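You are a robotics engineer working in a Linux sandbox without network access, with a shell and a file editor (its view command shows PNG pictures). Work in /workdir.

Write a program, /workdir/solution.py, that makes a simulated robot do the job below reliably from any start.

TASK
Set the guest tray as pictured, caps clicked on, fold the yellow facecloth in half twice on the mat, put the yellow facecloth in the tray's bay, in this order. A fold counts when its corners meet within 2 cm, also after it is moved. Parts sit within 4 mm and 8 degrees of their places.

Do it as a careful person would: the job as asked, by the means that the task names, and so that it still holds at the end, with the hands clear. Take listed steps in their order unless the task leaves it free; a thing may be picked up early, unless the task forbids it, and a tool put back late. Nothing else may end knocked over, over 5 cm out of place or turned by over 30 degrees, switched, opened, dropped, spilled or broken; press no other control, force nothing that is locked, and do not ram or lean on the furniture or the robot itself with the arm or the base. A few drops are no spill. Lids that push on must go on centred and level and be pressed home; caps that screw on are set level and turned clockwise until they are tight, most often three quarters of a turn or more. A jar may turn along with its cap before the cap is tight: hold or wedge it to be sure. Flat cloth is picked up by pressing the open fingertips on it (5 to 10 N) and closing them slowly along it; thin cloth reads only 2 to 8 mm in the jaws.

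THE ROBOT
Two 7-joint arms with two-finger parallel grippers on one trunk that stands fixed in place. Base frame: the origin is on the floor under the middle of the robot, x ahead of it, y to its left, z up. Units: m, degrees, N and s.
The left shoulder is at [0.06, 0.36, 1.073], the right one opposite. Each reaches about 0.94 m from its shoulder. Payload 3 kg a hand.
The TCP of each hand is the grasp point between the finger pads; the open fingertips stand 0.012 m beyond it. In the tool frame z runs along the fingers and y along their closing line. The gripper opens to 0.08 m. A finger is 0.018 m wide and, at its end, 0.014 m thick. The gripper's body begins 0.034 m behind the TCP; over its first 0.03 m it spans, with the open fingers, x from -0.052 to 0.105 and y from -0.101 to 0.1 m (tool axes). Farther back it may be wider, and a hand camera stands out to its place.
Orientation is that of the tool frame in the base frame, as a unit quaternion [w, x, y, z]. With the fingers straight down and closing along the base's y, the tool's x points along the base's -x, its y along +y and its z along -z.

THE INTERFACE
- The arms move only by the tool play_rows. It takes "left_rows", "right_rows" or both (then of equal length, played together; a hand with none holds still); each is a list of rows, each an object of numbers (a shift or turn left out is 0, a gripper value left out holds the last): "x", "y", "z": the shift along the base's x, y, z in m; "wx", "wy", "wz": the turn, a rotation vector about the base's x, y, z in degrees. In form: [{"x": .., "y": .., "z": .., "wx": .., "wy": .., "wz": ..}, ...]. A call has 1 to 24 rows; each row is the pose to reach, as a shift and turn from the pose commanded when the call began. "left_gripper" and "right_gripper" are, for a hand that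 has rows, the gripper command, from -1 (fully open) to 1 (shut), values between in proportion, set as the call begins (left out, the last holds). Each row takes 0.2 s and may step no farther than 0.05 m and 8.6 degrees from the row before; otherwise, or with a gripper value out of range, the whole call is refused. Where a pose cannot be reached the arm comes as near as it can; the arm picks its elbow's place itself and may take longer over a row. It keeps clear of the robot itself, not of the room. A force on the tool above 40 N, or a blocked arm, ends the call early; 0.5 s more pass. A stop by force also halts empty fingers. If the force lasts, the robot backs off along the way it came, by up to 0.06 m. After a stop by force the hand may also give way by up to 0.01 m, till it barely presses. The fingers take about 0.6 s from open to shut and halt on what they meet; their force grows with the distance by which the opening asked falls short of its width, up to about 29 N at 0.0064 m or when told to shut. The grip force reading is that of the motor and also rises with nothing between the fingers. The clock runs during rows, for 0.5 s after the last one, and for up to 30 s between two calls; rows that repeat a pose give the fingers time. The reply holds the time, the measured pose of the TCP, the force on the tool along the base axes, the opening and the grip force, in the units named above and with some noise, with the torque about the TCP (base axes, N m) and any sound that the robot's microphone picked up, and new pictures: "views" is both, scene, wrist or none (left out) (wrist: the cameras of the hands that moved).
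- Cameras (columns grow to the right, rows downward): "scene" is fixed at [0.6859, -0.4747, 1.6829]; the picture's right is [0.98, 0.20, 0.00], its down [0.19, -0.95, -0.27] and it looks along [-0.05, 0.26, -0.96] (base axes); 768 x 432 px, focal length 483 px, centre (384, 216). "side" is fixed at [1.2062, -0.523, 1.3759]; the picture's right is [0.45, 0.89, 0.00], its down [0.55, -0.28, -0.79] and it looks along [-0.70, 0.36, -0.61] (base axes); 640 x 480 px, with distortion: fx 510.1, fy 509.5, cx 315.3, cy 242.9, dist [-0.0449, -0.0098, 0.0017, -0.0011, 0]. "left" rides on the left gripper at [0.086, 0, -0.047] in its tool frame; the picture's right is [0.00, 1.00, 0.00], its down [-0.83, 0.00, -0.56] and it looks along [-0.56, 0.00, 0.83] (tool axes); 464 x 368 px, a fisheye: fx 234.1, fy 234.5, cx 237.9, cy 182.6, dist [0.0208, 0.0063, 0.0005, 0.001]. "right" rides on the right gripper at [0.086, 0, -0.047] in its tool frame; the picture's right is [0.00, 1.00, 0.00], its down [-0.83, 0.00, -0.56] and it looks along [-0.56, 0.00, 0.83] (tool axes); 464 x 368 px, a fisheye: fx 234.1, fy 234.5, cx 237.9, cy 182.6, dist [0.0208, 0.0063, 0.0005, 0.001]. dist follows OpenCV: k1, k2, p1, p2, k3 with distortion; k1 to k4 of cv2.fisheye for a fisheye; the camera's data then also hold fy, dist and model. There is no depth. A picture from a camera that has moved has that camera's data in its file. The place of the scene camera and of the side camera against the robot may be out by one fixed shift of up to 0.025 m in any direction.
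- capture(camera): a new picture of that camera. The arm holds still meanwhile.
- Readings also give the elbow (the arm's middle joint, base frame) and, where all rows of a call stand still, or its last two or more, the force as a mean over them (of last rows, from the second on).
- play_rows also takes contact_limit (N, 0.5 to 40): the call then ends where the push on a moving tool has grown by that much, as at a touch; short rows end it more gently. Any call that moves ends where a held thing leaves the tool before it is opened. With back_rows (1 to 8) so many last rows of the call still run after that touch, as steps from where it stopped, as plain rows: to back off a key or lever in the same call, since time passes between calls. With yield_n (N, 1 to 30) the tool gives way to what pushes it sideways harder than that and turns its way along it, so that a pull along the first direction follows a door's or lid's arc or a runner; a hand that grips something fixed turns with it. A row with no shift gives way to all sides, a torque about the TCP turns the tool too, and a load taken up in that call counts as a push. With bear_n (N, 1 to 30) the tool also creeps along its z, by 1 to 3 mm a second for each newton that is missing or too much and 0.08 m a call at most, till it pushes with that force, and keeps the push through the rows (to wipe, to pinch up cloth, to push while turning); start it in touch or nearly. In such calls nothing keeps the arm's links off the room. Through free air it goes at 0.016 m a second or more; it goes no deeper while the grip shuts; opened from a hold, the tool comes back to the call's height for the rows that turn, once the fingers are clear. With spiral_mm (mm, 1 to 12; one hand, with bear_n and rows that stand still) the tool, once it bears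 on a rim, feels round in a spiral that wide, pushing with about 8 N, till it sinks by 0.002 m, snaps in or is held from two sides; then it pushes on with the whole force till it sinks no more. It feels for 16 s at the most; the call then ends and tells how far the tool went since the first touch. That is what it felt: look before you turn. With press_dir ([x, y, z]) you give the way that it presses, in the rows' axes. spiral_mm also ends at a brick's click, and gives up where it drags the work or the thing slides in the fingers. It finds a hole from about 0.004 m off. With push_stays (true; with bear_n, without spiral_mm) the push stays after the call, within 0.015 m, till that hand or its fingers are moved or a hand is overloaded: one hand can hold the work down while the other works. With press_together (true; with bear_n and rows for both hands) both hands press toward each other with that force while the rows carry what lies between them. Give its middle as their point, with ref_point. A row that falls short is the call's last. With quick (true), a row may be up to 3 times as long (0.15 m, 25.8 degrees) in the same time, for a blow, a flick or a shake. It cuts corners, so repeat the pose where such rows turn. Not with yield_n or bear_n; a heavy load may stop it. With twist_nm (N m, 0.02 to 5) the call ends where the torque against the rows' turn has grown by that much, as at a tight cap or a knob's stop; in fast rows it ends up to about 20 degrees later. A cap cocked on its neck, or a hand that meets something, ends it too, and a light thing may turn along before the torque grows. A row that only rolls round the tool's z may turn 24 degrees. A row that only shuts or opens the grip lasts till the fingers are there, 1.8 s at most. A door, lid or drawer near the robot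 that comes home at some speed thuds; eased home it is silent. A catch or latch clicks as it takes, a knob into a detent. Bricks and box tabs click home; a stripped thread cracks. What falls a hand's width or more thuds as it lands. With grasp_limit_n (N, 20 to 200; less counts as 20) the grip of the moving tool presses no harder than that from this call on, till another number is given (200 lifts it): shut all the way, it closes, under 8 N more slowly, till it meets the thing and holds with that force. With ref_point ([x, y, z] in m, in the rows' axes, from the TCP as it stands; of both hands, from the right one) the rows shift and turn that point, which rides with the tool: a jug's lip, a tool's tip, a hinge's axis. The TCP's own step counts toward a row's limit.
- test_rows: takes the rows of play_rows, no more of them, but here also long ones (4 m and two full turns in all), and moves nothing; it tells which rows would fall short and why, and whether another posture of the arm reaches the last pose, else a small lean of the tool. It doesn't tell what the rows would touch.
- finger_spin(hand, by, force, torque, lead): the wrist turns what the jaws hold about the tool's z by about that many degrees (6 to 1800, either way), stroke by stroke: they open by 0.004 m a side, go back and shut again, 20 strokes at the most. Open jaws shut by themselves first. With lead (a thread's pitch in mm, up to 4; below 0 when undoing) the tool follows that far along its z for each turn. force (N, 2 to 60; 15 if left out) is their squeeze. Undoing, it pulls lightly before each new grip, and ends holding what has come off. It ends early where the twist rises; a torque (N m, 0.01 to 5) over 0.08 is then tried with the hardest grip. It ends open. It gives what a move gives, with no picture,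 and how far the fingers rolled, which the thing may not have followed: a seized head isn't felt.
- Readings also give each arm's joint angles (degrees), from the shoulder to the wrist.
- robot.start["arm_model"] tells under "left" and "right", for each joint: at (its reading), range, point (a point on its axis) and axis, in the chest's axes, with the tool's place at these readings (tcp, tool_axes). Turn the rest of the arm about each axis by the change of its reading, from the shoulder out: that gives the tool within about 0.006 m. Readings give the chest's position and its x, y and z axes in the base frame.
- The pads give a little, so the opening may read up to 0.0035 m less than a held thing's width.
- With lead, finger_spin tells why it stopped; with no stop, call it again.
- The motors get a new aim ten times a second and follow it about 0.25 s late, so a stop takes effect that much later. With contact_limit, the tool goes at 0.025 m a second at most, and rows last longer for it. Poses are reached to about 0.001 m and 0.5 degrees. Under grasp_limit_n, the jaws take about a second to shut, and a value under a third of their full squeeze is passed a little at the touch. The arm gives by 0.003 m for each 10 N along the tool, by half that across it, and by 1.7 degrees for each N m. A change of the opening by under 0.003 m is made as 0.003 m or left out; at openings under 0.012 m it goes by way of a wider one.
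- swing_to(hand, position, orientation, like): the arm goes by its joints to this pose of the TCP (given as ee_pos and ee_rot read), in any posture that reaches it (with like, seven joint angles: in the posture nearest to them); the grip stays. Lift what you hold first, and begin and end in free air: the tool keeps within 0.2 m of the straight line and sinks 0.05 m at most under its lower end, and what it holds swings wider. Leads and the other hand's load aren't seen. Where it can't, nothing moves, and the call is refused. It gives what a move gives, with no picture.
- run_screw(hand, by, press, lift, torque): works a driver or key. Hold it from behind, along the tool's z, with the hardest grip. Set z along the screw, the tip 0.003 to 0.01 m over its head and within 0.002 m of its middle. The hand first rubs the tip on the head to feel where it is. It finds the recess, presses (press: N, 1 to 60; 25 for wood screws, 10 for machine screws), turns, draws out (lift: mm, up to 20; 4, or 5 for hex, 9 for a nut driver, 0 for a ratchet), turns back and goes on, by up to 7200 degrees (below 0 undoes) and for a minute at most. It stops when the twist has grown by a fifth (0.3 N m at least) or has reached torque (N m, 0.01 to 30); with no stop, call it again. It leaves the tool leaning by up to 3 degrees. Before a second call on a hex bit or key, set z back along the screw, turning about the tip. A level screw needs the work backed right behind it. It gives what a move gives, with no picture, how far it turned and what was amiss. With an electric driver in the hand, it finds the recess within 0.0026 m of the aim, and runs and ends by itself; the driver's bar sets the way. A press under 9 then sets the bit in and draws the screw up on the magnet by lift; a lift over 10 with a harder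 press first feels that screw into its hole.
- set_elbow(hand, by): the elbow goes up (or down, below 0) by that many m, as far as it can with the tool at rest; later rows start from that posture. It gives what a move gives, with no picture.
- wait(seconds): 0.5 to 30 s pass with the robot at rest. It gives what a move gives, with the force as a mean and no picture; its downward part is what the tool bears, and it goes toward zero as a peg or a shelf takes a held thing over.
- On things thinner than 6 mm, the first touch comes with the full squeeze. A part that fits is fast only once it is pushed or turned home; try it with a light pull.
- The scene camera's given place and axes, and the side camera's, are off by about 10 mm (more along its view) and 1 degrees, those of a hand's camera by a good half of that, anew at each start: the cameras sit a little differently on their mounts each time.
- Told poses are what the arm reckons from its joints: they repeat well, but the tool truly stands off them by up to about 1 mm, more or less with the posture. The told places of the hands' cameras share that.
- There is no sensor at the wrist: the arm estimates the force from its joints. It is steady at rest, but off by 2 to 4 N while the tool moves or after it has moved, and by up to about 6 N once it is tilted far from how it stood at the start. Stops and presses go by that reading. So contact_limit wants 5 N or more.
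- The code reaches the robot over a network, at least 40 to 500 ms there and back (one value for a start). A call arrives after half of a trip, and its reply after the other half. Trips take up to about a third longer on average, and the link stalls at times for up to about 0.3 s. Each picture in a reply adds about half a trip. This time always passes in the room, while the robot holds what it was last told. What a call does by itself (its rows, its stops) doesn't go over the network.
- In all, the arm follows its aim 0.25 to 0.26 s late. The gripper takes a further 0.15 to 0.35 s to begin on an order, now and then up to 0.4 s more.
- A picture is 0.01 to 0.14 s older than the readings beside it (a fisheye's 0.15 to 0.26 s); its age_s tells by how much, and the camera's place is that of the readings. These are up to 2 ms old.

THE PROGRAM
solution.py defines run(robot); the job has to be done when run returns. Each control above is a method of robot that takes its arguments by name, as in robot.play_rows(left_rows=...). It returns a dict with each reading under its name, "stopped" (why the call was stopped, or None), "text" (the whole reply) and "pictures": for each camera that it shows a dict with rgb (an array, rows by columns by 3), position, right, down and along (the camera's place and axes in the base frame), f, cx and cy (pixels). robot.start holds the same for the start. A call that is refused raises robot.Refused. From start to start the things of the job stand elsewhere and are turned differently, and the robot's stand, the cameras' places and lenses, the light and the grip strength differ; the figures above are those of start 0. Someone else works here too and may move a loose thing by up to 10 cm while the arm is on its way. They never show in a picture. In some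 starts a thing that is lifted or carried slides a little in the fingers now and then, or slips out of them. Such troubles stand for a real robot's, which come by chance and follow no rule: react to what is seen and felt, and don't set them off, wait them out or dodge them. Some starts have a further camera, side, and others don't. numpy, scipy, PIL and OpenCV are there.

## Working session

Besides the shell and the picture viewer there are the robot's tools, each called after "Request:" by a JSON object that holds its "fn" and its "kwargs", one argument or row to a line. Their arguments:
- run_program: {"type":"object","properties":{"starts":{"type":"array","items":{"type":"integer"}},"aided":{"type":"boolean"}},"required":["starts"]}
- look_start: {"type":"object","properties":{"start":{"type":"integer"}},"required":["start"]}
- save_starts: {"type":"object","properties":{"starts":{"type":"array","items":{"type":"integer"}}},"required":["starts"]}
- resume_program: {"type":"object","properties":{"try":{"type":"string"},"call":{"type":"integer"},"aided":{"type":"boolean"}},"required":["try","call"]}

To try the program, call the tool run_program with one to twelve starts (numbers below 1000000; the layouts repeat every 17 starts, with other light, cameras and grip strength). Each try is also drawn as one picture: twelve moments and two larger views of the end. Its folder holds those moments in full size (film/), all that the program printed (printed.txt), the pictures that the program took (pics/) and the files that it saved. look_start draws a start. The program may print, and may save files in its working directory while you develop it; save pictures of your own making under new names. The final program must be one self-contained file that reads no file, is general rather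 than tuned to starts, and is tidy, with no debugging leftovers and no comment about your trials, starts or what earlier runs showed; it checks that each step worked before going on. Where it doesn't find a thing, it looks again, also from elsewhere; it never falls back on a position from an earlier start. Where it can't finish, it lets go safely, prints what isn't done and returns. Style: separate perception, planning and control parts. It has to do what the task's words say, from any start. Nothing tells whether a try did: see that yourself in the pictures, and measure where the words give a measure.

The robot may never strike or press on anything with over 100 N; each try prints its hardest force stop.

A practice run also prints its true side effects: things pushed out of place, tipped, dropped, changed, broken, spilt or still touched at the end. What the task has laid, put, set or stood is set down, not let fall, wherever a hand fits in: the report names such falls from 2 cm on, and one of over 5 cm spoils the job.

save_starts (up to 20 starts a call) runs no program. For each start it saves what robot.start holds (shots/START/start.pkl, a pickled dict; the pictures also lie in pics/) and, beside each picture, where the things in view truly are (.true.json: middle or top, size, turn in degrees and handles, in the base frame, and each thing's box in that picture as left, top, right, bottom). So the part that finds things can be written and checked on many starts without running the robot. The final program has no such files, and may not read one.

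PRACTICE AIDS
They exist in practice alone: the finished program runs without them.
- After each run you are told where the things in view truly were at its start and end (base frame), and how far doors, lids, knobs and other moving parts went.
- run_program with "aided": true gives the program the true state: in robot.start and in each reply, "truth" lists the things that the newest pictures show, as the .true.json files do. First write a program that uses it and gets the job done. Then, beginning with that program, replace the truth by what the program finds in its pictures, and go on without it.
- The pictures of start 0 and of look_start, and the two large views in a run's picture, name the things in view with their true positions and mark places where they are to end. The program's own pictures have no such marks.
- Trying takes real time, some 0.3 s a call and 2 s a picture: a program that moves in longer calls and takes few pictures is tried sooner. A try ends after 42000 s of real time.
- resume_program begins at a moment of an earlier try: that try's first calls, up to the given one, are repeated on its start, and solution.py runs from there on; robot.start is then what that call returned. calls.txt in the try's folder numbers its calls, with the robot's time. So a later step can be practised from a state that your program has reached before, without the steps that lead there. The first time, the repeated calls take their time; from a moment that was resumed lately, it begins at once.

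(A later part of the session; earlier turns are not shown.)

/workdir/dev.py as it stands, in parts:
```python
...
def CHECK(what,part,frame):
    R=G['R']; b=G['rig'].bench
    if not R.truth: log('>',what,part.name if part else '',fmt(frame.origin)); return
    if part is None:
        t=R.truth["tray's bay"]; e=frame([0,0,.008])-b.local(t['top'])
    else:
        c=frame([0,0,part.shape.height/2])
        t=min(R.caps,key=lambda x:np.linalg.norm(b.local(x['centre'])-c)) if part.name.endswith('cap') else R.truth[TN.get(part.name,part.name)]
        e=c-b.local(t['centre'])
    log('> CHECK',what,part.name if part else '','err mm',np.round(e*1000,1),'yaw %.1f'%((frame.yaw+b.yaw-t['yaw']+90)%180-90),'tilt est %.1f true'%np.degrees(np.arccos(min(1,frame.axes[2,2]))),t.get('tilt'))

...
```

```bash
cd /workdir && cat src/d_cloth.py src/e_plan2.py
```

```text
# ======================================================================================
# Perception: the cloth
# ======================================================================================

CLOTH_SIDE, CLOTH_THICKNESS = 0.25, 0.006
STRIPE_FROM_EDGE, LAYER_STEP = 0.037, 0.06
FOLDED_GIRTH = 0.248
CLOTH_CHART = Chart((-0.3, -0.3), (0.42, 0.26), 0.001)


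@dataclass
class Tip:
    """A point that stands out of the cloth's outline; its merit tells how like a true corner it is."""
    xy: np.ndarray
    inward: float
    merit: float
    index: int


@dataclass
class Flap:
    """A band across a folded cloth, from the fold's back: how far the top layer reaches along it, and how far any."""
    start: np.ndarray
    way: float
    top: float
    whole: float

    @property
    def short(self):
        """How far the top layer falls short of the bottom one, which has the rest of their common length."""
        return FOLDED_GIRTH - 2 * self.top

    @property
    def gap(self):
        """How far the ends of all the layers lie apart."""
        return self.whole - min(self.top, self.top + self.short)

    def at(self, distance):
        return self.start + distance * direction(self.way)


class ClothSight:
    """The cloth as seen from straight above."""

    def __init__(self, view, z=0.009):
        self.view, self.z = view, z
        yellow = cv2.dilate(cloth_mask(view).astype(np.uint8), disc(2))
        near = cv2.dilate(yellow, disc(8))
        on_mat = silhouette(view, resample(rectangle(*MAT_HALF - 0.006, MAT_TOP), 0.02))
        not_green = ((view.chroma[..., 0] - view.grey[0] > -0.05) & (view.light > 3.3)) | (view.light > 5.4)
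        body = cv2.morphologyEx(np.where(on_mat, near * not_green, yellow), cv2.MORPH_OPEN, disc(1)) > 0
        self.mask = cv2.erode((CLOTH_CHART.of(view, body, z) > 0.5).astype(np.uint8), disc(3)) > 0
        pale = cv2.morphologyEx((body & (view.likeness("yellow") < 0.45)).astype(np.uint8), cv2.MORPH_OPEN, disc(2))
        self.stripes = CLOTH_CHART.of(view, pale, z) > 0.5
        self.area = self.mask.sum() * CLOTH_CHART.cell ** 2
        contours = cv2.findContours(self.mask.astype(np.uint8), cv2.RETR_EXTERNAL, cv2.CHAIN_APPROX_NONE)[0]
        self.outline = np.zeros((0, 2))
        if contours:
            cells = ndimage.gaussian_filter1d(max(contours, key=len)[::-1, 0].astype(float), 1.5, axis=0, mode="wrap")
            self.outline = resample(CLOTH_CHART.low + cells * CLOTH_CHART.cell, 0.003)

    def covers(self, xy):
        cells = np.moveaxis((np.asarray(xy) - CLOTH_CHART.low)[..., ::-1] / CLOTH_CHART.cell, -1, 0)
        return ndimage.map_coordinates(self.mask, cells, order=0)

    def _bend(self, span):
        """How sharply the outline turns at each point, taken over that span to either side."""
        step = round(span / length(self.outline[1] - self.outline[0]))
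        before, after = self.outline - np.roll(self.outline, step, 0), np.roll(self.outline, -step, 0) - self.outline
        turn = np.arctan2(after[:, 1], after[:, 0]) - np.arctan2(before[:, 1], before[:, 0])
        return wrap(np.degrees(turn)), after - before

    @cached_property
    def tips(self):
        (sharp, _), (broad, inward) = self._bend(0.009), self._bend(0.03)
        strength = sharp + broad
        stripes = CLOTH_CHART.xy[self.stripes]
        tips = []
        for k in np.flatnonzero((strength == ndimage.maximum_filter1d(strength, 15, mode="wrap")) & (broad > 25)):
            reach = np.linalg.norm(stripes - self.outline[k], axis=1)
            striped = min(np.sum((reach > 0.02) & (reach < 0.055)) / 400, 1) - min(np.sum(reach < 0.015) / 60, 1)
            merit = min(sharp[k], 85) / 85 + min(broad[k], 90) / 90 + 0.6 * striped - 1.5
            tips.append(Tip(self.outline[k], heading(inward[k]), merit, k))
        return tips

    def promise(self, tip, other):
        """How likely two tips are the ends of one edge of the cloth."""
        steps = abs(wrap(tip.index - other.index, 0, len(self.outline)))
        run = steps * np.linalg.norm(np.diff(self.outline, axis=0), axis=1).mean()
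        too_far = np.clip((length(tip.xy - other.xy) - CLOTH_SIDE - 0.01) / 0.03, 0, 1)
        return tip.merit + other.merit - 1.3 * min(abs(run - CLOTH_SIDE) / 0.04, 1) - 3 * too_far

    def edges(self, way):
        """The corners of the edge that faces away from that heading and of the one that faces it, each left to right."""
        back_to_front = self.corners[np.argsort(self.corners @ direction(way))].reshape(2, 2, 2)
        return np.array([edge[np.argsort(edge @ direction(way - 90))] for edge in back_to_front])

    def is_whole(self):
        """Whether all of the outline lies within the picture."""
        return len(self.outline) and self.view.shows(np.column_stack([self.outline, np.full(len(self.outline), self.z)]), 8).all()

    def is_folded(self, fold, way):
        """Whether the outline is a rectangle as wide as that fold toward a heading leaves it."""
        box = np.prod(cv2.minAreaRect(self.outline.astype(np.float32))[1])
        width = np.ptp(self.outline @ direction(heading(np.diff(self.edges(way), axis=0).sum((0, 1))) + 90))
        return (0.93 < fold.layers * self.area / CLOTH_SIDE ** 2 < 1.3 and self.area > 0.83 * box
                and fold.widths[0] < width < fold.widths[1])

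    def is_flat(self):
        corners = self.corners
        sides, diagonals = (np.linalg.norm(corners - np.roll(corners, k, 0), axis=1) for k in (1, 2))
        return (self.area > 0.93 * CLOTH_SIDE ** 2 and np.abs(sides - CLOTH_SIDE).max() < 0.013
                and diagonals.min() > np.sqrt(2) * CLOTH_SIDE - 0.02)

    @cached_property
    def middle(self):
        """The spot that lies deepest within the outline."""
        depth = cv2.distanceTransform(self.mask.astype(np.uint8), cv2.DIST_L2, 3)
        return CLOTH_CHART.xy[np.unravel_index(np.argmax(depth), depth.shape)]

    @cached_property
    def corners(self):
        """The corners of the largest quadrilateral in the outline, anticlockwise."""
        hull = cv2.convexHull(self.outline.astype(np.float32))[:, 0]
        box = cv2.boxPoints(cv2.minAreaRect(hull))
        middle = box.mean(0)
        return np.array([hull[np.argmax((hull - middle) @ (corner - middle))] for corner in box], float)

    def flap(self, way, side, behind):
        """Measure from the fold's back toward a heading, along the edge that faces toward the heading side.

        This sight is from over the open edge; the other, behind, is from over the fold's back.
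        """
        back, front = self.edges(side)[1][::int(np.sign(wrap(way - side))) * -1]
        way = heading(front - back)
        inward = direction(way - 90 * np.sign(wrap(side - way)))
        along, across = np.arange(-0.03, 0.2, 0.001), np.arange(0.02, 0.046, 0.001)
        band = back + along[:, None, None] * direction(way) + across[:, None] * inward
        from_back, from_front = (along[np.mean(sight.covers(band), axis=1) > 0.2] for sight in (behind, self))
        if not len(from_back) or not len(from_front):
            return Flap(back, way, 0.0, 0.0)
        first, last = from_back[0] - 0.002, from_front[-1] + 0.002
        pixels = self.view.project(np.dstack([band, np.full(band.shape[:2], self.z + CLOTH_THICKNESS)]))
        red = self.view.sample(np.log(self.view.rgb[..., 0] + 4.0), pixels, 0)
        yellow = self.view.sample(self.view.likeness("yellow"), pixels, 0)
        steps = np.max([self._steps(red, slant) for slant in np.linspace(-0.4, 0.4, 9)], axis=0)
        striped = ndimage.binary_opening(np.mean(yellow < 0.5, axis=1) > 0.8, np.ones(7)) & (along > first + 0.02) & (along < last - 0.008)
        steps[ndimage.binary_dilation(striped, iterations=6) | (along < first + 0.07) | (along > last - 0.005)] = 0
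        self.debug = along - first, steps, striped
        peaks = along[(steps > LAYER_STEP) & (steps == ndimage.maximum_filter1d(steps, 7))]
        ends = [last, *peaks[:1], *(along[striped][:1] + STRIPE_FROM_EDGE)]
        return Flap(back + first * direction(way) + across.mean() * inward, way, min(ends) - first, last - first)

    @staticmethod
    def _steps(brightness, slant):
        """How sharply a band darkens at each point of its length, across lines with that slant."""
        rows, columns = np.indices(brightness.shape)
        profile = ndimage.map_coordinates(brightness, [rows + slant * (columns - columns.mean()), columns], order=1, mode="nearest").mean(1)
        fall = -ndimage.gaussian_filter1d(profile, 1.0, order=1)
        return 4 * (fall - np.clip(ndimage.median_filter(fall, 13), 0, None))


# ======================================================================================
# Planning: the cloth
# ======================================================================================

PINCH_OPENING, PINCH_HEIGHT = 0.044, 0.018
OVER_BOARD, TOW_HEIGHT = 0.28, 0.06
LEAST_SPAN, EDGE_SPAN = 0.15, 0.24
LAY_FROM, LAY_TO = np.array([0.22, -0.025, 0.31]), np.array([-0.085, -0.025, 0.032])
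LAY_FROM_ONE, LAY_TO_ONE = (0.24, -0.15), (-0.11, 0.08)


@dataclass(frozen=True)
class Nip:
    """A pinch at the edge of so many layers, so far in.

    The hand tilts for its outer finger to reach under them all, and sweeps inward as it shuts
    so that its inner finger does not draw the top layer out of line.
    """
    layers: int
    opening: float
    inset: float
    press: float
    tilt: float = 0.0
    sweep: float = 0.0

    @property
    def surface(self):
        return MAT_TOP + self.layers * CLOTH_THICKNESS


@dataclass(frozen=True)
class Fold:
    """A fold in half: the flap travels toward a heading, in hands that pinch it at these shares of its edge.

    They stop short of the other edge by the lead, since the pinched hem unrolls when it is let go.
    The skew lays the flap to the left: the next fold pushes its inner layer out the other way.
    Corners meet on the sides at these turns from the heading, and the folded cloth is between so wide and so wide.
    """
    way: float
    hands: tuple
    nip: Nip
    lead: float
    skew: float
    sides: tuple
    widths: tuple

    @property
    def layers(self):
        return 2 * self.nip.layers


ONE_LAYER = Nip(1, 0.044, 0.016, 8)
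BUNCH = Nip(2, 0.06, 0.0, 10)
TWO_LAYERS = Nip(2, 0.044, 0.012, 12, 9, 0.022)
FOUR_LAYERS = Nip(4, 0.076, 0.027, 12, 10, 0.016)
FIRST_FOLD = Fold(180, (("right", 0.085), ("left", 0.915)), ONE_LAYER, 0.059, 0.007, (90, -90), (0.245, 0.272))
SECOND_FOLD = Fold(-90, (("right", 0.45),), TWO_LAYERS, 0.046, 0.0, (-90,), (0.118, 0.148))


def tilted(hand_pose, way, tilt):
    """The pose, rolled so that the fingers point toward a heading along which the jaws close."""
    return np.array([*hand_pose[:5], tilt * np.sign(wrap(way - hand_pose[3]))])


def side_by_side(middle, z, course, span):
    """Both hands with their cameras outward; course is the heading from the right to the left one."""
    half = span / 2 * direction(course)
    return {"left": pose(middle + half, z, course - 180), "right": pose(middle - half, z, course)}


def distance_to_segment(point, start, end):
    share = np.clip((point - start) @ (end - start) / length(end - start) ** 2, 0, 1)
    return length(start + share * (end - start) - point)


class ClothPlanner:
    """Chooses where the hands pinch the cloth, and the ways they carry it. A station is a pose for each hand."""

    def __init__(self, scene, arms, left_rest):
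        self.scene, self.arms, self.left_rest = scene, arms, left_rest
        self.chance = np.random.default_rng(0)

    def routes(self, stations):
        """The stations as a route for each hand."""
        return {side: [self.arms[side].eased(station[side]) for station in stations] for side in stations[0]}

    def approach(self, poses):
        """The stations that lead to a pinch: first the right hand stands over its spot, then the left one."""
        over = {side: at_height(hand_pose, OVER_BOARD if len(poses) == 2 else 0.1) for side, hand_pose in poses.items()}
        return [{**over, "left": self.left_rest}] * (len(poses) == 2) + [over, poses]

    def is_clear(self, stations):
        """Whether the hands keep off each other, and off all that stands on the bench, along these stations."""
        points = obstacles(self.scene)
        paths = {side: [step for start, end in zip(route, route[1:]) for step in line(start, end, 4)]
                 for side, route in self.routes(stations).items()}
        for station in (dict(zip(paths, steps)) for steps in zip(*paths.values())):
            for side, hand_pose in station.items():
                others = [self.arms[other].bulk(station[other]) for other in station if other != side]
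                if (clearance(self.arms[side], hand_pose, PINCH_OPENING, points) < 0.002
                        or any(clearance(self.arms[side], hand_pose, PINCH_OPENING, bulk) < 0.012 for bulk in others)):
                    return False
        return True

    def pinch(self, side, choices):
        """The cost and the pose of the easiest of these pinches, leaning if the room or the reach asks for it."""
        planner, points = Planner(self.scene, self.arms[side]), obstacles(self.scene)
        for pitch in (0, -10, 10, -20, 20):
            poses = [hand_pose + [0, 0, 0, 0, pitch, 0] for hand_pose in choices]
            costs = [planner.strain(hand_pose, PINCH_OPENING, points, 0.003) for hand_pose in poses]
            if np.isfinite(min(costs)):
                return (min(costs) + abs(pitch) / 8) / 10, self.arms[side].wound(poses[np.argmin(costs)])
        return np.inf, None

    @staticmethod
    def spot(sight, tip, yaw):
        """The spot nearest to a tip with cloth between the fingers and table under them, and how far off it is."""
        cells = Chart(tip.xy - 0.08, tip.xy + 0.08, 0.002).xy.reshape(-1, 2)
        cells = cells[np.all(cells > np.array([TABLE_END, TABLE_FRONT]) + 0.025, axis=1) & (cells[:, 0] < MAT_HALF[0] + 0.005)]
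        cells = cells[sight.covers(cells)]
        jaws = Frame.level(0, 0, 0, yaw)(rectangle(0.006, 0.015, 0))[:, :2]
        costs = (np.linalg.norm(cells - tip.xy - 0.021 * direction(tip.inward), axis=1)
                 + 0.004 * np.sum(~sight.covers(cells[:, None] + jaws), axis=1))
        return (cells[np.argmin(costs)], costs.min()) if len(cells) else (tip.xy, np.inf)

    def _pair(self, sight, left, right, released):
        """The cost and the poses of pinching these tips with the left and the right hand."""
        course = wrap(heading(left.xy - right.xy), 100)
        (left, left_off), (right, right_off) = (self.spot(sight, tip, course) for tip in (left, right))
        room = min(distance_to_segment(left, self.arms["right"].shoulder[:2], right),
                   distance_to_segment(right, self.arms["left"].shoulder[:2], left))
        if room < 0.13 or length(left - right) < LEAST_SPAN:
            return np.inf, None
        left_cost, left_pose = self.pinch("left", [pose(left, PINCH_HEIGHT, course - 180)])
        right_cost, right_pose = self.pinch("right", [pose(right, PINCH_HEIGHT, course)])
        cost = left_cost + right_cost + 12 * (left_off + right_off) + 5 * max(0.17 - room, 0)
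        if not np.isfinite(cost) or abs(right_pose[3] - course) + abs(left_pose[3] - course + 180) > 1:
            return np.inf, None
        if released and max(length(left - released["left"]), length(right - released["right"])) < 0.07:
            cost += 1.0
        return cost, {"left": left_pose, "right": right_pose}

    def opening_grips(self, sight, doubt, released):
        """Pinches that may open the cloth up, the likeliest first: two corners of one edge if such show.

        The two spots that the hands have just released would only give the same heap again.
        """
        tips = sorted(sight.tips, key=lambda tip: -tip.merit)[:7]
        choices = []
        for tip in tips:
            for other in tips:
                if length(tip.xy - other.xy) > LEAST_SPAN:
                    cost, poses = self._pair(sight, tip, other, released)
                    choices.append((cost - sight.promise(tip, other), poses))
            for yaw in (tip.inward - 90, tip.inward):
                xy, off = self.spot(sight, tip, yaw)
                cost, hand_pose = self.pinch("right", [pose(xy, PINCH_HEIGHT, yaw + turn) for turn in (0, 180)])
                choices.append((cost + 12 * off - tip.merit + 2.2, {"right": hand_pose}))
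        choices = [(cost + doubt * self.chance.normal(), poses) for cost, poses in choices if np.isfinite(cost)]
        return [poses for _, poses in sorted(choices, key=lambda choice: choice[0])]

    @staticmethod
    def hanging(poses):
        """The stations that lift the pinched cloth clear and bring it to where it is laid down from."""
        if len(poses) == 1:
            return [{"right": at_height(poses["right"], 0.2)}, {"right": pose(LAY_FROM_ONE, 0.37, 135)}]
        left, right = poses["left"][:2], poses["right"][:2]
        middle, course = (left + right) / 2, wrap(heading(left - right), 100)
        span = np.clip(0.9 * length(left - right), LEAST_SPAN, EDGE_SPAN - 0.035)
        return [side_by_side(middle + (LAY_FROM[:2] - middle) * k ** 2, LAY_FROM[2] * k ** 0.6, course + (90 - course) * k, span)
                for k in (0.2, 0.4, 0.6, 0.8, 1)]

    @staticmethod
    def stretching(span):
        return [side_by_side(LAY_FROM[:2], LAY_FROM[2], 90, span)]

    @staticmethod
    def laying(span=None):
        """The stations that lay the hanging cloth down, drawing it along a little; from one hand if there is no span."""
        if span is None:
            return [{"right": step} for step in line(pose(LAY_FROM_ONE, 0.37, 135), pose(LAY_TO_ONE, 0.032, 135), 4)]
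        return [side_by_side(step[:2], step[2], 90, span) for step in line(LAY_FROM, LAY_TO, 4)]

    def nipping(self, side, edge, share, nip, turns):
        """The pose for a pinch at that share of an edge, with the hand at one of these turns from the way in, or None."""
        way = heading(edge[1] - edge[0]) + 90
        xy = edge[0] + share * (edge[1] - edge[0]) + nip.inset * direction(way)
        return self.pinch(side, [tilted(pose(xy, nip.surface + FINGERTIP, way + turn), way, nip.tilt) for turn in turns])[1]

    def folding(self, sight, fold):
        """The pinch for a fold and the stations of the arc that carries the flap over, or None if it cannot be made."""
        edge, goal = sight.edges(fold.way)
        way = heading(goal[1] - goal[0]) + 90
        poses, starts, ends = {}, {}, {}
        for side, share in fold.hands:
            poses[side] = self.nipping(side, edge, share, fold.nip, [-90 * HANDED[side]] if len(fold.hands) == 2 else [-90, 90])
            if poses[side] is None:
                return None
            starts[side] = poses[side] + pose((fold.nip.sweep + 0.008) * direction(way), 0, 0)
            xy = goal[0] + share * (goal[1] - goal[0]) - fold.lead * direction(way) + fold.skew * direction(way + 90)
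            ends[side] = tilted(pose(xy, 2 * fold.nip.surface + 0.014, poses[side][3]), way, -2 * fold.nip.tilt)
        arc = [{side: raised(starts[side] + (ends[side] - starts[side]) * (1 - np.cos(angle)) / 2, 0.085 * np.sin(angle)) for side in poses}
               for angle in np.linspace(0, np.pi, 9)[1:]]
        return poses, arc

    def stowing(self, sight):
        """The pinch at the last fold's back and the stations that tow the cloth into the bay, or None.

        Its open edge trails on the ground all the way: if it hung free, its layers would fan out and get tucked under.
        """
        back, _ = sight.edges(SECOND_FOLD.way)
        hand_pose = self.nipping("right", back, 0.5, FOUR_LAYERS, [-90])
        if hand_pose is None:
            return None
        tray = self.scene.tray
        start, end = pose(hand_pose, TOW_HEIGHT, hand_pose[3]), pose(tray([-0.17, 0.003, 0]), TOW_HEIGHT, wrap(tray.yaw + 90, hand_pose[3]))
        corner = pose((start[0], end[1]), TOW_HEIGHT, (2 * start[3] + end[3]) / 3)
        bend = [(1 - k) ** 2 * start + 2 * k * (1 - k) * corner + k ** 2 * end for k in np.linspace(0.15, 1, 6)]
        over_wall = [tilted(pose(tray([x, 0.003, 0]), z, end[3]), tray.yaw, tilt)
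                     for x, z, tilt in ((-0.12, 0.085, 0), (-0.06, 0.085, 5), (-0.003, 0.05, 12))]
        return {"right": hand_pose}, [{"right": step} for step in bend + over_wall]

    def fetching(self, sight):
        """A pinch in the middle of the cloth and the stations that carry it to the middle of the mat, or None."""
        height = PINCH_HEIGHT + self.scene.support(sight.middle) + 2 * CLOTH_THICKNESS
        hand_pose = self.pinch("right", [pose(sight.middle, height, yaw) for yaw in range(0, 360, 30)])[1]
        if hand_pose is None:
            return None
        stations = [at_height(hand_pose, 0.3), pose((0.06, -0.04), 0.3, hand_pose[3]), pose((-0.03, -0.02), 0.05, hand_pose[3])]
        return {"right": hand_pose}, [{"right": step} for step in stations]
```

```bash
cd /workdir && cat src/i_cloth.py; cat off.py ts.py cs.py lg.sh ed.py
```

```text
# ======================================================================================
# The job: spreading and folding the cloth
# ======================================================================================

EMPTY_WIDTH, CLOTH_GRIP = 0.0015, 29
SLIDE_PRESS = 6
NEAT, MEETING, SPOILT, TUCKED = 0.0155, 0.0195, 0.045, 0.121


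class Folder:
    """Opens the heap of cloth out on the mat, folds it twice and lays it in the bay."""

    def __init__(self, worker):
        self.worker, self.rig, self.scene = worker, worker.rig, worker.scene
        self.planner = ClothPlanner(self.scene, {side: Arm(self.rig.shoulder(side), side) for side in HANDED}, left_rest(self.rig))

    def follow(self, stations, **options):
        """Take the hands through the stations. Returns why they stopped, or None."""
        return self.rig.move_both(self.planner.routes(stations), **options)

    def can(self, poses, stations):
        """Whether the hands can get to a pinch and go on through these stations."""
        stations = self.planner.approach(poses) + stations
        return self.planner.is_clear(stations) and self.rig.can(self.planner.routes(stations))

    def look(self, spot=LAY_TO[:2] + [0.09, 0], height=0.35, yaw=None, z=0.009):
        """The whole cloth, from straight above that spot or else from higher up."""
        for spot, height, yaw in ((spot, height, yaw), (spot, 0.42, None), ((0.15, -0.03), 0.42, 10), ((-0.05, -0.1), 0.42, 130)):
            yaw = self.worker.arm.outward(np.array(spot)) + 50 if yaw is None else yaw
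            self.worker.go(self.worker.arm.within_reach(viewpoint(spot + height / 4 * direction(yaw), height, yaw, -20)), FULL_OPENING)
            view = self.worker.look()
            if self.scene.see_cloth(view) and (sight := ClothSight(view, z)).is_whole():
                return sight
        raise Trouble("the cloth was not found")

    def pinch(self, poses, nip, above=0.004):
        """Come down to just above the poses, press the open fingertips on the cloth and shut them.

        Returns False if the way was blocked.
        """
        over = self.planner.routes(self.planner.approach(poses)[:-1])
        if (self.worker.go(over["right"][0], nip.opening)
                or (len(poses) == 2 and self.rig.move("left", over["left"][-1], opening=nip.opening))
                or self.rig.move_both({side: [at_height(poses[side], 0.085)] for side in poses})
                or self.rig.move_both({side: [raised(poses[side], above)] for side in poses}, step=0.015)):
            return False
        self.press_and_shut(poses, above + nip.layers * 0.004, nip)
        return True

    def press_and_shut(self, sides, depth, nip):
        self.rig.stay(sides, 5 + int(depth / 0.004), bear_n=nip.press)
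        if nip.sweep:
            start = self.worker.pose
            end = start + pose(nip.sweep * direction(start[3] + 90 * np.sign(start[5])), 0, 0)
            self.rig.play({HAND: line(start, end, 4)}, {HAND: 0.0}, bear_n=nip.press, grasp_limit_n=CLOTH_GRIP)
        self.rig.stay(sides, 4 if nip.sweep else 8, 0.0, bear_n=nip.press, grasp_limit_n=CLOTH_GRIP)
        self.rig.stay(sides, 1)
        NOTE("pinched", *[(side, self.rig.width(side), round(float(self.rig.pose(side)[2]), 4)) for side in sides])

    def pinch_again(self, poses, toward):
        """Let the hands that caught nothing pinch once more, wider and a little nearer to a spot."""
        empty = [side for side in poses if not self.holds([side])]
        inward = {side: poses[side] + pose(0.007 * direction(heading(toward - poses[side][:2])), 0, 0) for side in empty}
        if not self.rig.move_both({side: [at_height(poses[side], 0.04), at_height(inward[side], 0.036)] for side in empty},
                                  {side: 0.06 for side in empty}, hold=2):
            self.press_and_shut(empty, 0.02, ONE_LAYER)

    def holds(self, sides):
        return all(EMPTY_WIDTH < self.rig.width(side) < 0.03 for side in sides)

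    def release(self, sides, way=None):
        """Let go and rise. Drawing the fingers off toward a heading unrolls the pinched hem."""
        self.rig.grip(sides, 0.03 if way is not None else 0.06)
        stations = [{side: self.rig.pose(side) for side in sides}]
        if way is not None:
            stations = [{side: now + pose(0.035 * direction(way), 0.008, 0) for side, now in stations[0].items()}]
        self.follow(stations + [{side: raised(now, 0.05) for side, now in stations[0].items()}], step=0.02)
        if len(sides) == 2:
            self.follow([{side: at_height(now, OVER_BOARD) for side, now in stations[0].items()}])
            rest_left_arm(self.rig)

    def spread(self):
        """Hang the cloth up and lay it down again until it lies flat. Returns how it is seen then."""
        released = None
        for attempt in range(25):
            NOTE("look", attempt)
            sight = self.look()
            CLOTH("sight", sight)
            if sight.is_flat() and box_distance(*sight.corners.T, MAT_HALF).max() < 0.015:
                if (plan := self.planner.folding(sight, FIRST_FOLD)) and self.can(*plan):
                    return sight
                NOTE("flat but no fold", plan is None)
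            released = self.open_out(sight, self.planner.opening_grips(sight, min(0.03 * attempt, 0.4), released))
        raise Trouble("the cloth would not lie flat")

    def open_out(self, sight, grips):
        """Take the first grip that the arms can manage, hang the cloth from it and lay it down across the mat.

        Returns the spots where two hands let go of it, or None.
        """
        poses = next((poses for poses in grips[:25] if self.can(poses, self.planner.hanging(poses))), None)
        if poses is None:
            return self.fetch(sight)
        NOTE("grip", *[(side, p.round(3).tolist()) for side, p in poses.items()])
        NOTE("rank", [g is poses for g in grips].index(True))
        if self.pinch(poses, ONE_LAYER, 0.027) and not self.holds(poses):
            self.pinch_again(poses, sight.outline.mean(0))
        if not self.holds(poses):
            self.release(poses)
            return None
        self.follow(self.planner.hanging(poses))
        span = self.stretch() if len(poses) == 2 else None
        CLOTH("hang")
        self.follow(self.planner.laying(span), step=0.03)
        released = {side: self.rig.pose(side)[:2] for side in poses}
        self.release(poses, 180 if span else heading(np.subtract(LAY_TO_ONE, LAY_FROM_ONE)))
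        return released if span else None

    def fetch(self, sight):
        """Take the cloth by its middle and put it on the middle of the mat."""
        plan = self.planner.fetching(self.look(sight.middle, 0.3))
        if plan is None:
            raise Trouble("the cloth is out of reach")
        poses, stations = plan
        if self.pinch(poses, BUNCH, 0.025) and self.holds(poses):
            self.follow(stations, step=0.03)
        self.release(poses)

    def stretch(self):
        """Draw the hands apart until the cloth between them is taut. Returns the span at which it just sags."""
        def span():
            return length((self.rig.pose("left") - self.rig.pose("right"))[:2])

        self.follow(self.planner.stretching(span() + 0.004), step=0.004)
        taut = self.follow(self.planner.stretching(EDGE_SPAN), step=0.005, contact_limit=6)
        NOTE("span", span(), bool(taut), self.rig.width("left"), self.rig.width("right"))
        return span() - 0.005

    def fold(self, sight, fold):
        """Carry the flap over and square it up. Returns how the cloth is seen then, or None if the fold failed."""
        plan = self.planner.folding(sight, fold)
        if plan is None or not self.can(*plan):
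            NOTE("no fold plan", plan is None)
            return None
        poses, arc = plan
        CLOTH("before")
        carried = self.pinch(poses, fold.nip) and self.holds(poses) and not self.follow(arc, step=0.02, hold=1)
        self.release(poses, fold.way if carried else None)
        return self.square_up(fold, fold.way, sight.edges(fold.way)[1].mean(0), MAT_TOP)

    def square_up(self, fold, way, edge, ground):
        """Slide the top of a fold until its corners meet. Its open edge lies about there, facing toward a heading.

        Returns how the cloth is seen then, or None if sliding does not help.
        """
        surface = ground + fold.layers * CLOTH_THICKNESS
        for slides_left in (2, 1, 0):
            NOTE("back", fold.layers // 2 + (ground > MAT_TOP))
            behind = self.look(edge - 0.12 * direction(way), 0.27, way + 180, (ground + 2 * surface) / 3)
            NOTE("folded", fold.layers // 2 + (ground > MAT_TOP))
            sight = self.look(edge + 0.02 * direction(way), 0.27, way + 180, (ground + 2 * surface) / 3)
            CLOTH("fold%d" % (fold.layers // 2 + (ground > MAT_TOP)), sight)
            if not sight.is_folded(fold, way):
                return None
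            flaps = {way + turn: sight.flap(way, way + turn, behind) for turn in fold.sides}
            NOTE("flaps", *[np.round([flap.top, flap.whole, flap.gap], 3) * 1000 for flap in flaps.values()])
            if any(flap.whole < TUCKED or abs(flap.short) > SPOILT for flap in flaps.values()):
                return None
            uneven = {side: flap for side, flap in flaps.items() if flap.gap > NEAT and abs(flap.short) > 0.006}
            if not uneven or not slides_left:
                return sight if all(flap.gap < MEETING for flap in flaps.values()) else None
            for side, flap in uneven.items():
                spot = flap.at(flap.top - (0.028 if flap.short > 0 else 0.06)) - 0.008 * direction(side)
                self.slide(spot, flap.short * direction(flap.way), surface)

    def slide(self, xy, shift, surface):
        """Draw the top layer along under the shut fingertips."""
        hand_pose = self.planner.pinch(HAND, [pose(xy, surface + 0.008, yaw) for yaw in range(0, 360, 30)])[1]
        if hand_pose is None or self.worker.go(raised(hand_pose, 0.05), 0.0):
            return
        self.rig.move(HAND, raised(hand_pose, 0.002), step=0.012)
        self.rig.stay([HAND], 5, bear_n=SLIDE_PRESS)
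        NOTE("slide", shift, self.worker.pose[2] - surface, self.rig.force(HAND))
        self.rig.move(HAND, self.worker.pose + pose(shift, 0, 0), step=0.003, hold=1, bear_n=SLIDE_PRESS)
        self.worker.rise(0.04)

    def stow(self, sight):
        """Lay the folded cloth into the bay. Tells whether it lies there with its corners together."""
        plan = self.planner.stowing(sight)
        if plan is None or not self.can(*plan):
            NOTE("no stow plan", plan is None)
            return False
        poses, stations = plan
        carried = self.pinch(poses, FOUR_LAYERS) and self.holds(poses) and not self.follow(stations, step=0.015)
        self.release(poses)
        sight = carried and self.square_up(SECOND_FOLD, self.scene.tray.yaw + 180, self.scene.tray([-0.06, 0.01, 0])[:2], TRAY_FLOOR)
        if sight:
            outline = self.scene.tray.local(np.column_stack([sight.outline, np.zeros(len(sight.outline))]))
            NOTE("in bay", outline.min(0), outline.max(0))
        return bool(sight) and np.abs(outline[:, :2]).max() < TRAY_HALF_WIDTH + 0.003

    def fold_and_stow(self):
        """Do both folds and stow the cloth, beginning afresh whenever a step has spoilt it."""
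        for _ in range(2):
            NOTE("round")
            sight = self.spread()
            for fold in (FIRST_FOLD, SECOND_FOLD):
                sight = sight and self.fold(sight, fold)
            if sight and self.stow(sight):
                return
        raise Trouble("the cloth is not folded and in the bay")
"offline helpers"
import glob,pickle,numpy as np,cv2,importlib,sys
import lib; from lib import *
def load(run,tag=None,camera='right'):
    out=[]
    for f in sorted(glob.glob(f'runs/{run}/d/*.pkl')):
        d=pickle.load(open(f,'rb'))
        if d['camera']==camera and (tag is None or d['tag']==tag): d['n']=int(f.split('/')[-1][:-4]); out.append(d)
    return out
def true_bench(k):
    import tr; m=tr.truth(k%17)['mat']; return Frame.level(*m['top'][:2],.74,m['yaw'])
def ortho(v,xr,yr,z,res=.0005,img=None,frame=None):
    X,Y=np.meshgrid(np.arange(xr[0],xr[1],res),np.arange(yr[1],yr[0],-res)); P=np.stack([X,Y,X*0+z],-1)
    if frame is not None: P=frame(P)
    uv=v.project(P).astype(np.float32); return cv2.remap(v.rgb if img is None else img,uv[...,0],uv[...,1],cv2.INTER_CUBIC)
def tile(ims,cols,name='v/a.png',labels=None):
    H=max(i.shape[0] for i in ims); W=max(i.shape[1] for i in ims); out=np.zeros((H*-(-len(ims)//cols),W*cols,3),np.uint8)
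    for k,i in enumerate(ims):
        if i.dtype!=np.uint8: i=np.clip(i*255,0,255).astype(np.uint8)
        if i.ndim==2: i=np.dstack([i]*3)
        i=i.copy()
        if labels: cv2.putText(i,str(labels[k]),(3,12),0,.42,(0,0,0),3); cv2.putText(i,str(labels[k]),(3,12),0,.42,(255,255,0),1)
        out[k//cols*H:k//cols*H+i.shape[0],k%cols*W:k%cols*W+i.shape[1]]=i
    cv2.imwrite(name,out[:,:,::-1])
NAMES={'teal bottle':'shampoo bottle','pink bottle':'lotion bottle','cream bottle':'shower gel bottle','orange bottle':'bath oil bottle','soap':'guest soap'}
def true_parts(k):
    import json; b=true_bench(k); out={}
    for c in('scene','side'):
        T=json.load(open(f'/workdir/shots/{k%17}/pics/000_{c}.true.json'))['things']; caps=[x for x in T if x['name']=='bottle cap']
        for p in KIT:
            if p.shape is CAP: t=[caps[KIT.index(p)-4]] if len(caps)==4 else []
            else: t=[x for x in T if x['name']==NAMES.get(p.name,p.name)]
            if t: out.setdefault(p,Frame.level(*b.local(t[0]['centre'])[:2],0,t[0]['yaw']-b.yaw))
    return out
np.set_printoptions(suppress=True,precision=2,linewidth=200)

def view_of(d):
    m=d['mounts'].get(d['camera']); return View(d['picture'],Frame(*d['bench']),m and Frame(*m),d['greys'].get(d['camera']))
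def cap(run,n):
    d=pickle.load(open(glob.glob(f'/workdir/runs/{run}/d/{n:03d}.pkl')[0],'rb')); d['n']=n; return d
lib.NOTE=lambda *a:None
"ts.py RUN[_starts]: tray story per start"
import sys,glob,re,numpy as np
a=sys.argv[1].split('_'); runs=sorted(glob.glob(f'runs/{int(a[0]):03d}_start*'),key=lambda r:int(r.split('start')[1]))
if len(a)>1: runs=[r for r in runs if r.split('start')[1] in a[1].split(',')]
for r in runs:
    E={}
    for l in open(r+'/log.txt'):
        if m:=re.match(r'> CHECK (\w+) (.*)err mm \[(.*?)\]',l): E.setdefault(m[1],[]).append(list(map(float,m[3].split())))
    print(r[5:],'spirals',open(r+'/log.txt').read().count('gap after spiral'))
    for k in ('seen','held','refit','tray','base'):
        if k in E: e=np.array(E[k]); print('   %-6s'%k,'median',np.median(e,0).round(1),' '.join('%.1f'%x for x in np.hypot(*e[:,:2].T))[:120])
"cs.py RUN[_starts]: cloth story per start"
import sys,glob,re,numpy as np
a=sys.argv[1].split('_'); runs=sorted(glob.glob(f'runs/{int(a[0]):03d}_start*'),key=lambda r:int(r.split('start')[1]))
if len(a)>1: runs=[r for r in runs if r.split('start')[1] in a[1].split(',')]
for r in runs:
    out=[];t=0;opens=[];w=[]
    for l in open(r+'/log.txt'):
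        if m:=re.search(r' t=([\d.]+)',l): t=float(m[1])
        if 'STOP' in l and (m:=re.search(r'(\d+(\.\d+)?) N',l.split('STOP')[1])) and float(m[1])>30: out.append('[%sN@%s]'%(m[1],l.split()[0]))
        elif 'STOP' in l and 'held thing' in l: out.append('[lost@%s]'%l.split()[0])
        if m:=re.match(r'> CLOTH (\w+)( area ([\d.]+))?( true (\[.*\]) open ([\d.]+))?',l):
            C=np.array(eval(m[5]),float) if m[5] else None
            if m[1]=='sight': out.append(str(round(float(m[3])*100)))
            elif m[1]=='fold1' and C is not None:
                P=min(([(0,1),(3,2)],[(0,3),(1,2)]),key=lambda P:sum(np.linalg.norm(C[i]-C[j]) for i,j in P)); D=[]
                for i,j in sorted(P,key=lambda p:C[p[0],1]):
                    d=(C[i]-C[j])*(1 if C[i,2]>C[j,2] else -1); D.append([int(-d[0]),int(-d[1])])
                out.append('\n    F1 a%s %s'%(m[3],D))
            elif m[1] in('fold2','fold3') and C is not None:
                S=C[np.argsort(C[:,2])]; D=np.linalg.norm(C[:,None,:2]-C[None,:,:2],axis=2).max()
                S=S[:,[1,0]]*[-1,1] if m[1]=='fold3' else S
                out.append('\n    F%s a%s u%s v%s max %d'%(m[1][4],m[3],(S[0,1]-S[1:,1]).astype(int).tolist(),(S[1:,0]-S[0,0]).astype(int).tolist(),D))
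            elif m[1][:4]=='fold': out.append('\n    F%s a%s'%(m[1][4],m[3]))
        elif l.startswith('> flaps'): out.append(re.sub(r'\s+',' ',l[8:].replace('.','')).strip())
        elif l.startswith('> pinched') and out and 'F' in out[-2:][0]+out[-1]: out.append('w'+'/'.join(str(round(float(x)*1000,1)) for x in re.findall(r"', ([\d.]+)",l)))
        elif l.startswith(('> no ','> flat but','> in bay','TROUBLE','> M ')): out.append('<'+l.strip('> \n')+'>')
        elif l.startswith('> round') and out: out.append('\n   round t%d:'%t)
    print(r[5:],'t=%d'%t,' '.join(out),open(r+'/printed.txt').read()[-300:].strip())
#!/bin/bash
# lg.sh RUN from to : log between two call numbers
awk -v a=$2 -v b=$3 '/^ #/{n=substr($1,2)+0} n>=a&&n<=b' runs/$1/log.txt | grep -v "^    miss" | sed "s/'right_gripper'/rg/;s/'left_gripper'/lg/;s/'//g" | cut -c1-${4:-210}
def sub(f,*pairs):
    f='/workdir/src/'+f if '/' not in f else f
    s=open(f).read()
    for a,b in zip(pairs[::2],pairs[1::2]):
        assert a in s,(f,a); s=s.replace(a,b)
    open(f,'w').write(s)
def between(f,a,b,new):
    f='/workdir/src/'+f if '/' not in f else f
    s=open(f).read(); i=s.index(a); j=s.index(b,i+1) if b else len(s)
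    open(f,'w').write(s[:i]+new+s[j:])
```

View /workdir/start0/pics/000_scene.png

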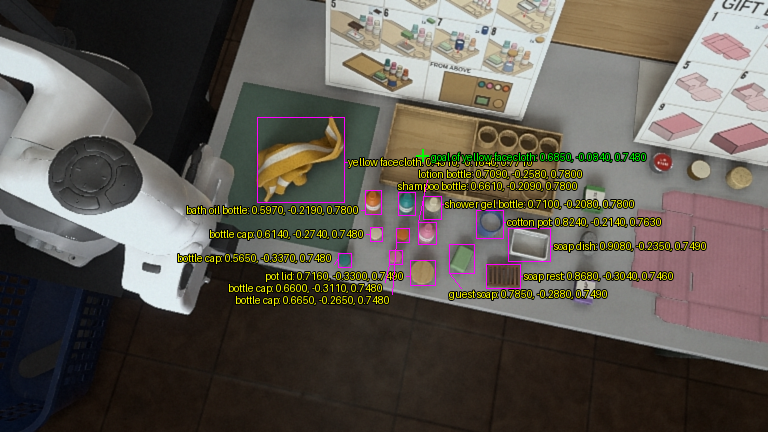

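```bash
cd /workdir && ls runs | tr '\n' ' ' | cut -c1-1500; echo; grep -n "^> \(move\|gap\|CHECK\|see_placed\|placed\)" runs/013_start0/log.txt | cut -d: -f2- | cut -c1-130 | sed 's/ err mm//; s/tilt est//' | awk 'NR>0' | head -190 | grep -v "CHECK placed\|^> placed" | cut -c3- | head -150
```

```text
002_start0 003_start13 004_start13 005_start12 005_start13 005_start16 005_start9 006_start2 006_start5 007_start10 007_start4 008_start12 009_start12 010_start12 011_start1 011_start13 011_start15 011_start3 011_start8 012_start0 012_start13 012_start3 012_start8 013_start0 013_start1 013_start10 013_start2 013_start3 013_start4 013_start5 013_start6 013_start7 013_start9 014_start0 014_start3 014_start8 014_start9 015_start11 015_start12 015_start2 015_start6 016_start9 017_start1 017_start10 017_start11 017_start12 017_start13 017_start2 017_start4 017_start5 017_start6 017_start8 018_start9 019_start9 020_start9 021_start9 022_start9 023_start9 024_start9 025_start9 026_start9 027_start9 028_start9 029_start9 030_start9 031_start9 032_start9 033_start0 033_start1 033_start10 033_start11 033_start12 033_start13 033_start14 033_start2 033_start3 033_start4 033_start6 033_start8 034_start0 035_start0 036_start14 037_start9 

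move teal bottle True [ 0.     0.     0.055 15.     0.     0.   ] 0.0520 [0.0393 0.1285]
CHECK seen teal bottle [-0.2  0.3 -0. ] yaw -3.6  0.0 true 0
CHECK tray  [ 0.6  0.9 -0.6] yaw 0.8  0.6 true None
CHECK held teal bottle [-0.5  0.6  0.7] yaw -3.4  0.7 true 1
CHECK refit 0.81 [ 0.1 -0.3 -3.3] teal bottle [-0.9  2.1 -2.7] yaw -3.4  2.0 true 1
gap 0.0168
gap after spiral 0.0010
see_placed teal bottle 0.7959 [-0.001  -0.0015] 0.0000
move pink bottle True [ 0.     0.     0.055 60.     0.     0.   ] 0.0520 [0.0801 0.1296]
CHECK seen pink bottle [ 0.2  0.4 -0. ] yaw -6.6  0.0 true 0
CHECK tray  [ 1.8 -1.3 -0.6] yaw 0.9  0.6 true None
CHECK held pink bottle [ 0.5  0.4 -0.5] yaw -6.0  0.7 true 1
CHECK refit 0.76 [-0.2 -0.2 -2.5] pink bottle [ 1.3  1.3 -3. ] yaw -6.0  2.7 true 1
gap 0.0009
see_placed pink bottle 0.8367 [-0.0007  0.0001] -0.0000
move cream bottle True [ 0.     0.     0.055 60.     0.     0.   ] 0.0520 [0.1217 0.1286]
CHECK seen cream bottle [-0.7  0.3 -0. ] yaw -10.6  0.0 true 0
CHECK tray  [ 1.7 -0.6 -0.6] yaw 0.3  0.6 true None
CHECK held cream bottle [-1.4  0.6  0.2] yaw -10.7  0.6 true 1
CHECK refit 0.67 [ 0.1 -0.3 -1.5] cream bottle [-0.9  0.8 -1.3] yaw -10.7  1.7 true 1
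gap 0.0164
gap after spiral 0.0012
see_placed cream bottle 0.9184 [-0.0013  0.0003] -0.0000
move orange bottle True [ 0.     0.     0.055 60.     0.     0.   ] 0.0520 [0.1631 0.1258]
CHECK seen orange bottle [-0.5  0.2 -0. ] yaw 13.4  0.0 true 0
CHECK tray  [ 1.6 -1.2 -0.6] yaw -0.1  0.6 true None
CHECK held orange bottle [-0.4  0.7 -0.2] yaw 13.5  0.4 true 1
CHECK refit 0.43 [-0.1  0.4 -2.7] orange bottle [ 1.5  1.3 -3. ] yaw 13.4  2.7 true 1
gap 0.0191
gap after spiral 0.0011
see_placed orange bottle 0.8542 [-0.0024 -0.0001] -0.0000
move teal cap True [ 0.      0.      0.0165 45.      0.      0.    ] 0.0460 [0.0412 0.1245]
CHECK seen teal cap [0.1 0.  0.5] yaw 11.4  0.0 true 0
CHECK tray  [ 0.4 -1.4 -0.6] yaw 0.4  0.6 true None
see_placed teal bottle 0.7222 [-0.0015 -0.0002] -0.0000
CHECK base teal bottle [-0.8 -0.8 -0.7] yaw -79.6  0.6 true 0
CHECK held teal cap [-0.9  0.5 -0. ] yaw 11.2  0.6 true 1
CHECK refit 0.75 [ 0.9  0.5 -1.5] teal cap [ 0.3  1.3 -1.5] yaw 11.1  3.2 true 1
gap 0.0020
gap after press -0.0029
see_placed teal cap 0.9048 [0.0007 0.0006] -0.0000
move pink cap True [  0.       0.       0.0165 120.       0.       0.    ] 0.0460 [0.0816 0.1272]
CHECK seen pink cap [0.1 0.7 0.5] yaw -42.6  0.0 true 0
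CHECK tray  [ 0.1 -0.  -0.6] yaw -0.2  0.6 true None
see_placed pink bottle 0.8113 [-0.0001  0.001 ] -0.0000
CHECK base pink bottle [ 0.5  0.5 -0.1] yaw 7.8  0.6 true 0
CHECK held pink cap [-0.3  0.3  0.7] yaw -42.1  0.8 true 1
CHECK refit 0.81 [-0.5  0.2 -1.7] pink cap [ 0.2  1.1 -1.1] yaw -42.1  3.3 true 1
gap 0.0024
gap after press -0.0023
see_placed pink cap 0.8605 [-0.0004  0.0003] -0.0000
move cream cap True [ 0.      0.      0.0165 60.      0.      0.    ] 0.0460 [0.1219 0.127 ]
CHECK seen cream cap [-0.4  0.5  0.5] yaw -76.6  0.0 true 0
CHECK tray  [ 1.1 -1.8 -0.6] yaw 0.4  0.6 true None
see_placed cream bottle 0.5000 [-0.002  -0.0003] 0.0000
CHECK base cream bottle [-0.3  0.4 -0.5] yaw 45.4  0.6 true 0
CHECK held cream cap [-0.5  0.2  0.5] yaw -76.3  0.7 true 1
CHECK refit 0.81 [-0.4  0.9 -1.3] cream cap [ 0.1  1.4 -0.8] yaw -76.3  4.6 true 1
gap 0.0022
gap after press 0.0005
see_placed cream cap 0.7381 [0.0014 0.0015] 0.0000
move orange cap True [ 0.      0.      0.0165 60.      0.      0.    ] 0.0460 [0.1615 0.1266]
CHECK seen orange cap [0.  0.5 0.5] yaw 0.4  0.0 true 0
CHECK tray  [ 1.4 -0.6 -0.6] yaw 0.1  0.6 true None
see_placed orange bottle 0.9091 [-0.0021 -0.0003] -0.0000
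CHECK base orange bottle [-0.1  0.3 -0.9] yaw 74.1  0.6 true 0
CHECK held orange cap [-0.5  0.7 -0.6] yaw 0.5  0.8 true 1
CHECK refit 0.67 [ 0.8  0.9 -0.9] orange cap [ 0.6  1.2 -1.5] yaw 0.5  0.9 true 1
gap 0.0022
gap after press -0.0031
see_placed orange cap 0.9535 [0.0003 0.0007] -0.0000
move cotton pot False [ 0.     0.     0.036 30.     0.     0.   ] 0.0660 [0.36  0.022]
CHECK seen cotton pot [ 1.2  1.1 -0. ] yaw 2.4  0.0 true 0
move cotton pot False [ 0.     0.     0.036 30.     0.     0.   ] 0.0660 [0.36  0.022]
CHECK seen cotton pot [ 0.4  0.8 -0. ] yaw 3.4  0.0 true 0
move soap dish False [ -0.0173   0.0235   0.018  180.     -25.       0.    ] 0.0130 [0.34  0.062]
CHECK seen soap dish [-0.2 -0.4  0.5] yaw 0.7  0.0 true 0
move soap dish True [ 0.      0.      0.0245 90.      0.      0.    ] 0.0800 [0.0657 0.0371]
CHECK seen soap dish [0.2 0.6 0.5] yaw -0.0  0.0 true 0
CHECK tray  [-0.5  0.4 -0.6] yaw 0.5  0.6 true None
CHECK held soap dish [-0.3 -0.3 -0.2] yaw 0.5  0.4 true 0
CHECK refit 0.96 [-0.  -0.7 -0.8] soap dish [-0.4 -0.7 -1. ] yaw 0.4  1.1 true 0
gap 0.0061
gap after spiral 0.0007
see_placed soap dish 1.0000 [-0.0004 -0.0016] 1.0339
move soap rest False [  0.       0.       0.0155 180.     -15.       0.    ] 0.0640 [0.32  0.062]
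CHECK seen soap rest [-1.7  0.2 -0. ] yaw 0.3  0.0 true 0
move soap rest True [ 0.      0.      0.0185 90.      0.      0.    ] 0.0780 [0.0639 0.0376]
CHECK seen soap rest [-0.4  1.3 -0. ] yaw 0.5  0.0 true 0
CHECK tray  [-0.6  0.2 -0.6] yaw 0.5  0.6 true None
CHECK held soap rest [ 0.   0.4 -0.5] yaw 0.6  0.7 true 1
CHECK refit 0.83 [-0.5  0.4 -0.5] soap rest [-0.5  0.9 -1. ] yaw 0.2  0.2 true 1
gap 0.0092
see_placed soap rest 0.9670 [ 0.0002 -0.0009] 0.1002
move soap True [  0.       0.       0.0185 270.       0.       0.    ] 0.0660 [0.0645 0.0365]
CHECK seen soap [ 0.5 -0.5 -0. ] yaw 1.0  0.0 true 0
CHECK tray  [-0.9  0.2 -0.6] yaw 0.5  0.6 true None
CHECK held soap [-0.5  0.9  0.2] yaw 0.5  0.5 true 1
CHECK refit 0.92 [ 0.5 -0.7 -1. ] soap [-1.   2.3 -0.9] yaw 0.5  4.2 true 1
gap 0.0006
see_placed soap 1.0000 [-0.0004  0.0006] 0.3826
move cotton pot True [ 0.     0.     0.036 60.     0.     0.   ] 0.0660 [0.1466 0.0391]
CHECK seen cotton pot [-0.4  1.3 -0. ] yaw 3.4  0.0 true 0
CHECK tray  [-0.3 -0.8 -0.6] yaw 0.6  0.6 true None
CHECK held cotton pot [-0.2  1.2  0.6] yaw 3.6  0.6 true 1
CHECK refit 0.77 [ 1.2  2.3 -2.7] cotton pot [-0.3  2.3 -2.2] yaw 3.6  4.0 true 1
gap 0.0006
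see_placed cotton pot 0.8250 [-0.0001  0.0001] -0.0000
move pot lid True [ 0.     0.     0.017 45.     0.     0.   ] 0.0680 [0.1471 0.0388]
CHECK seen pot lid [-0.2  0.5 -0. ] yaw -88.6  0.0 true 0
CHECK tray  [-0.6 -1.5 -0.6] yaw 0.7  0.6 true None
see_placed cotton pot 0.4787 [ 0.     -0.0004] 0.0000
CHECK base cotton pot [-0.5  1.3 -0.8] yaw -25.3  0.6 true 0
CHECK held pot lid [-0.4  0.7 -0.3] yaw -88.2  0.7 true 1
CHECK refit 0.52 [-0.4 -1.3  0.1] pot lid [ 0.2  0.3 -0.2] yaw -88.3  5.0 true 1
gap 0.0005
gap after press -0.0037
see_placed pot lid 0.3162 [0.0001 0.0009] 0.0000
```

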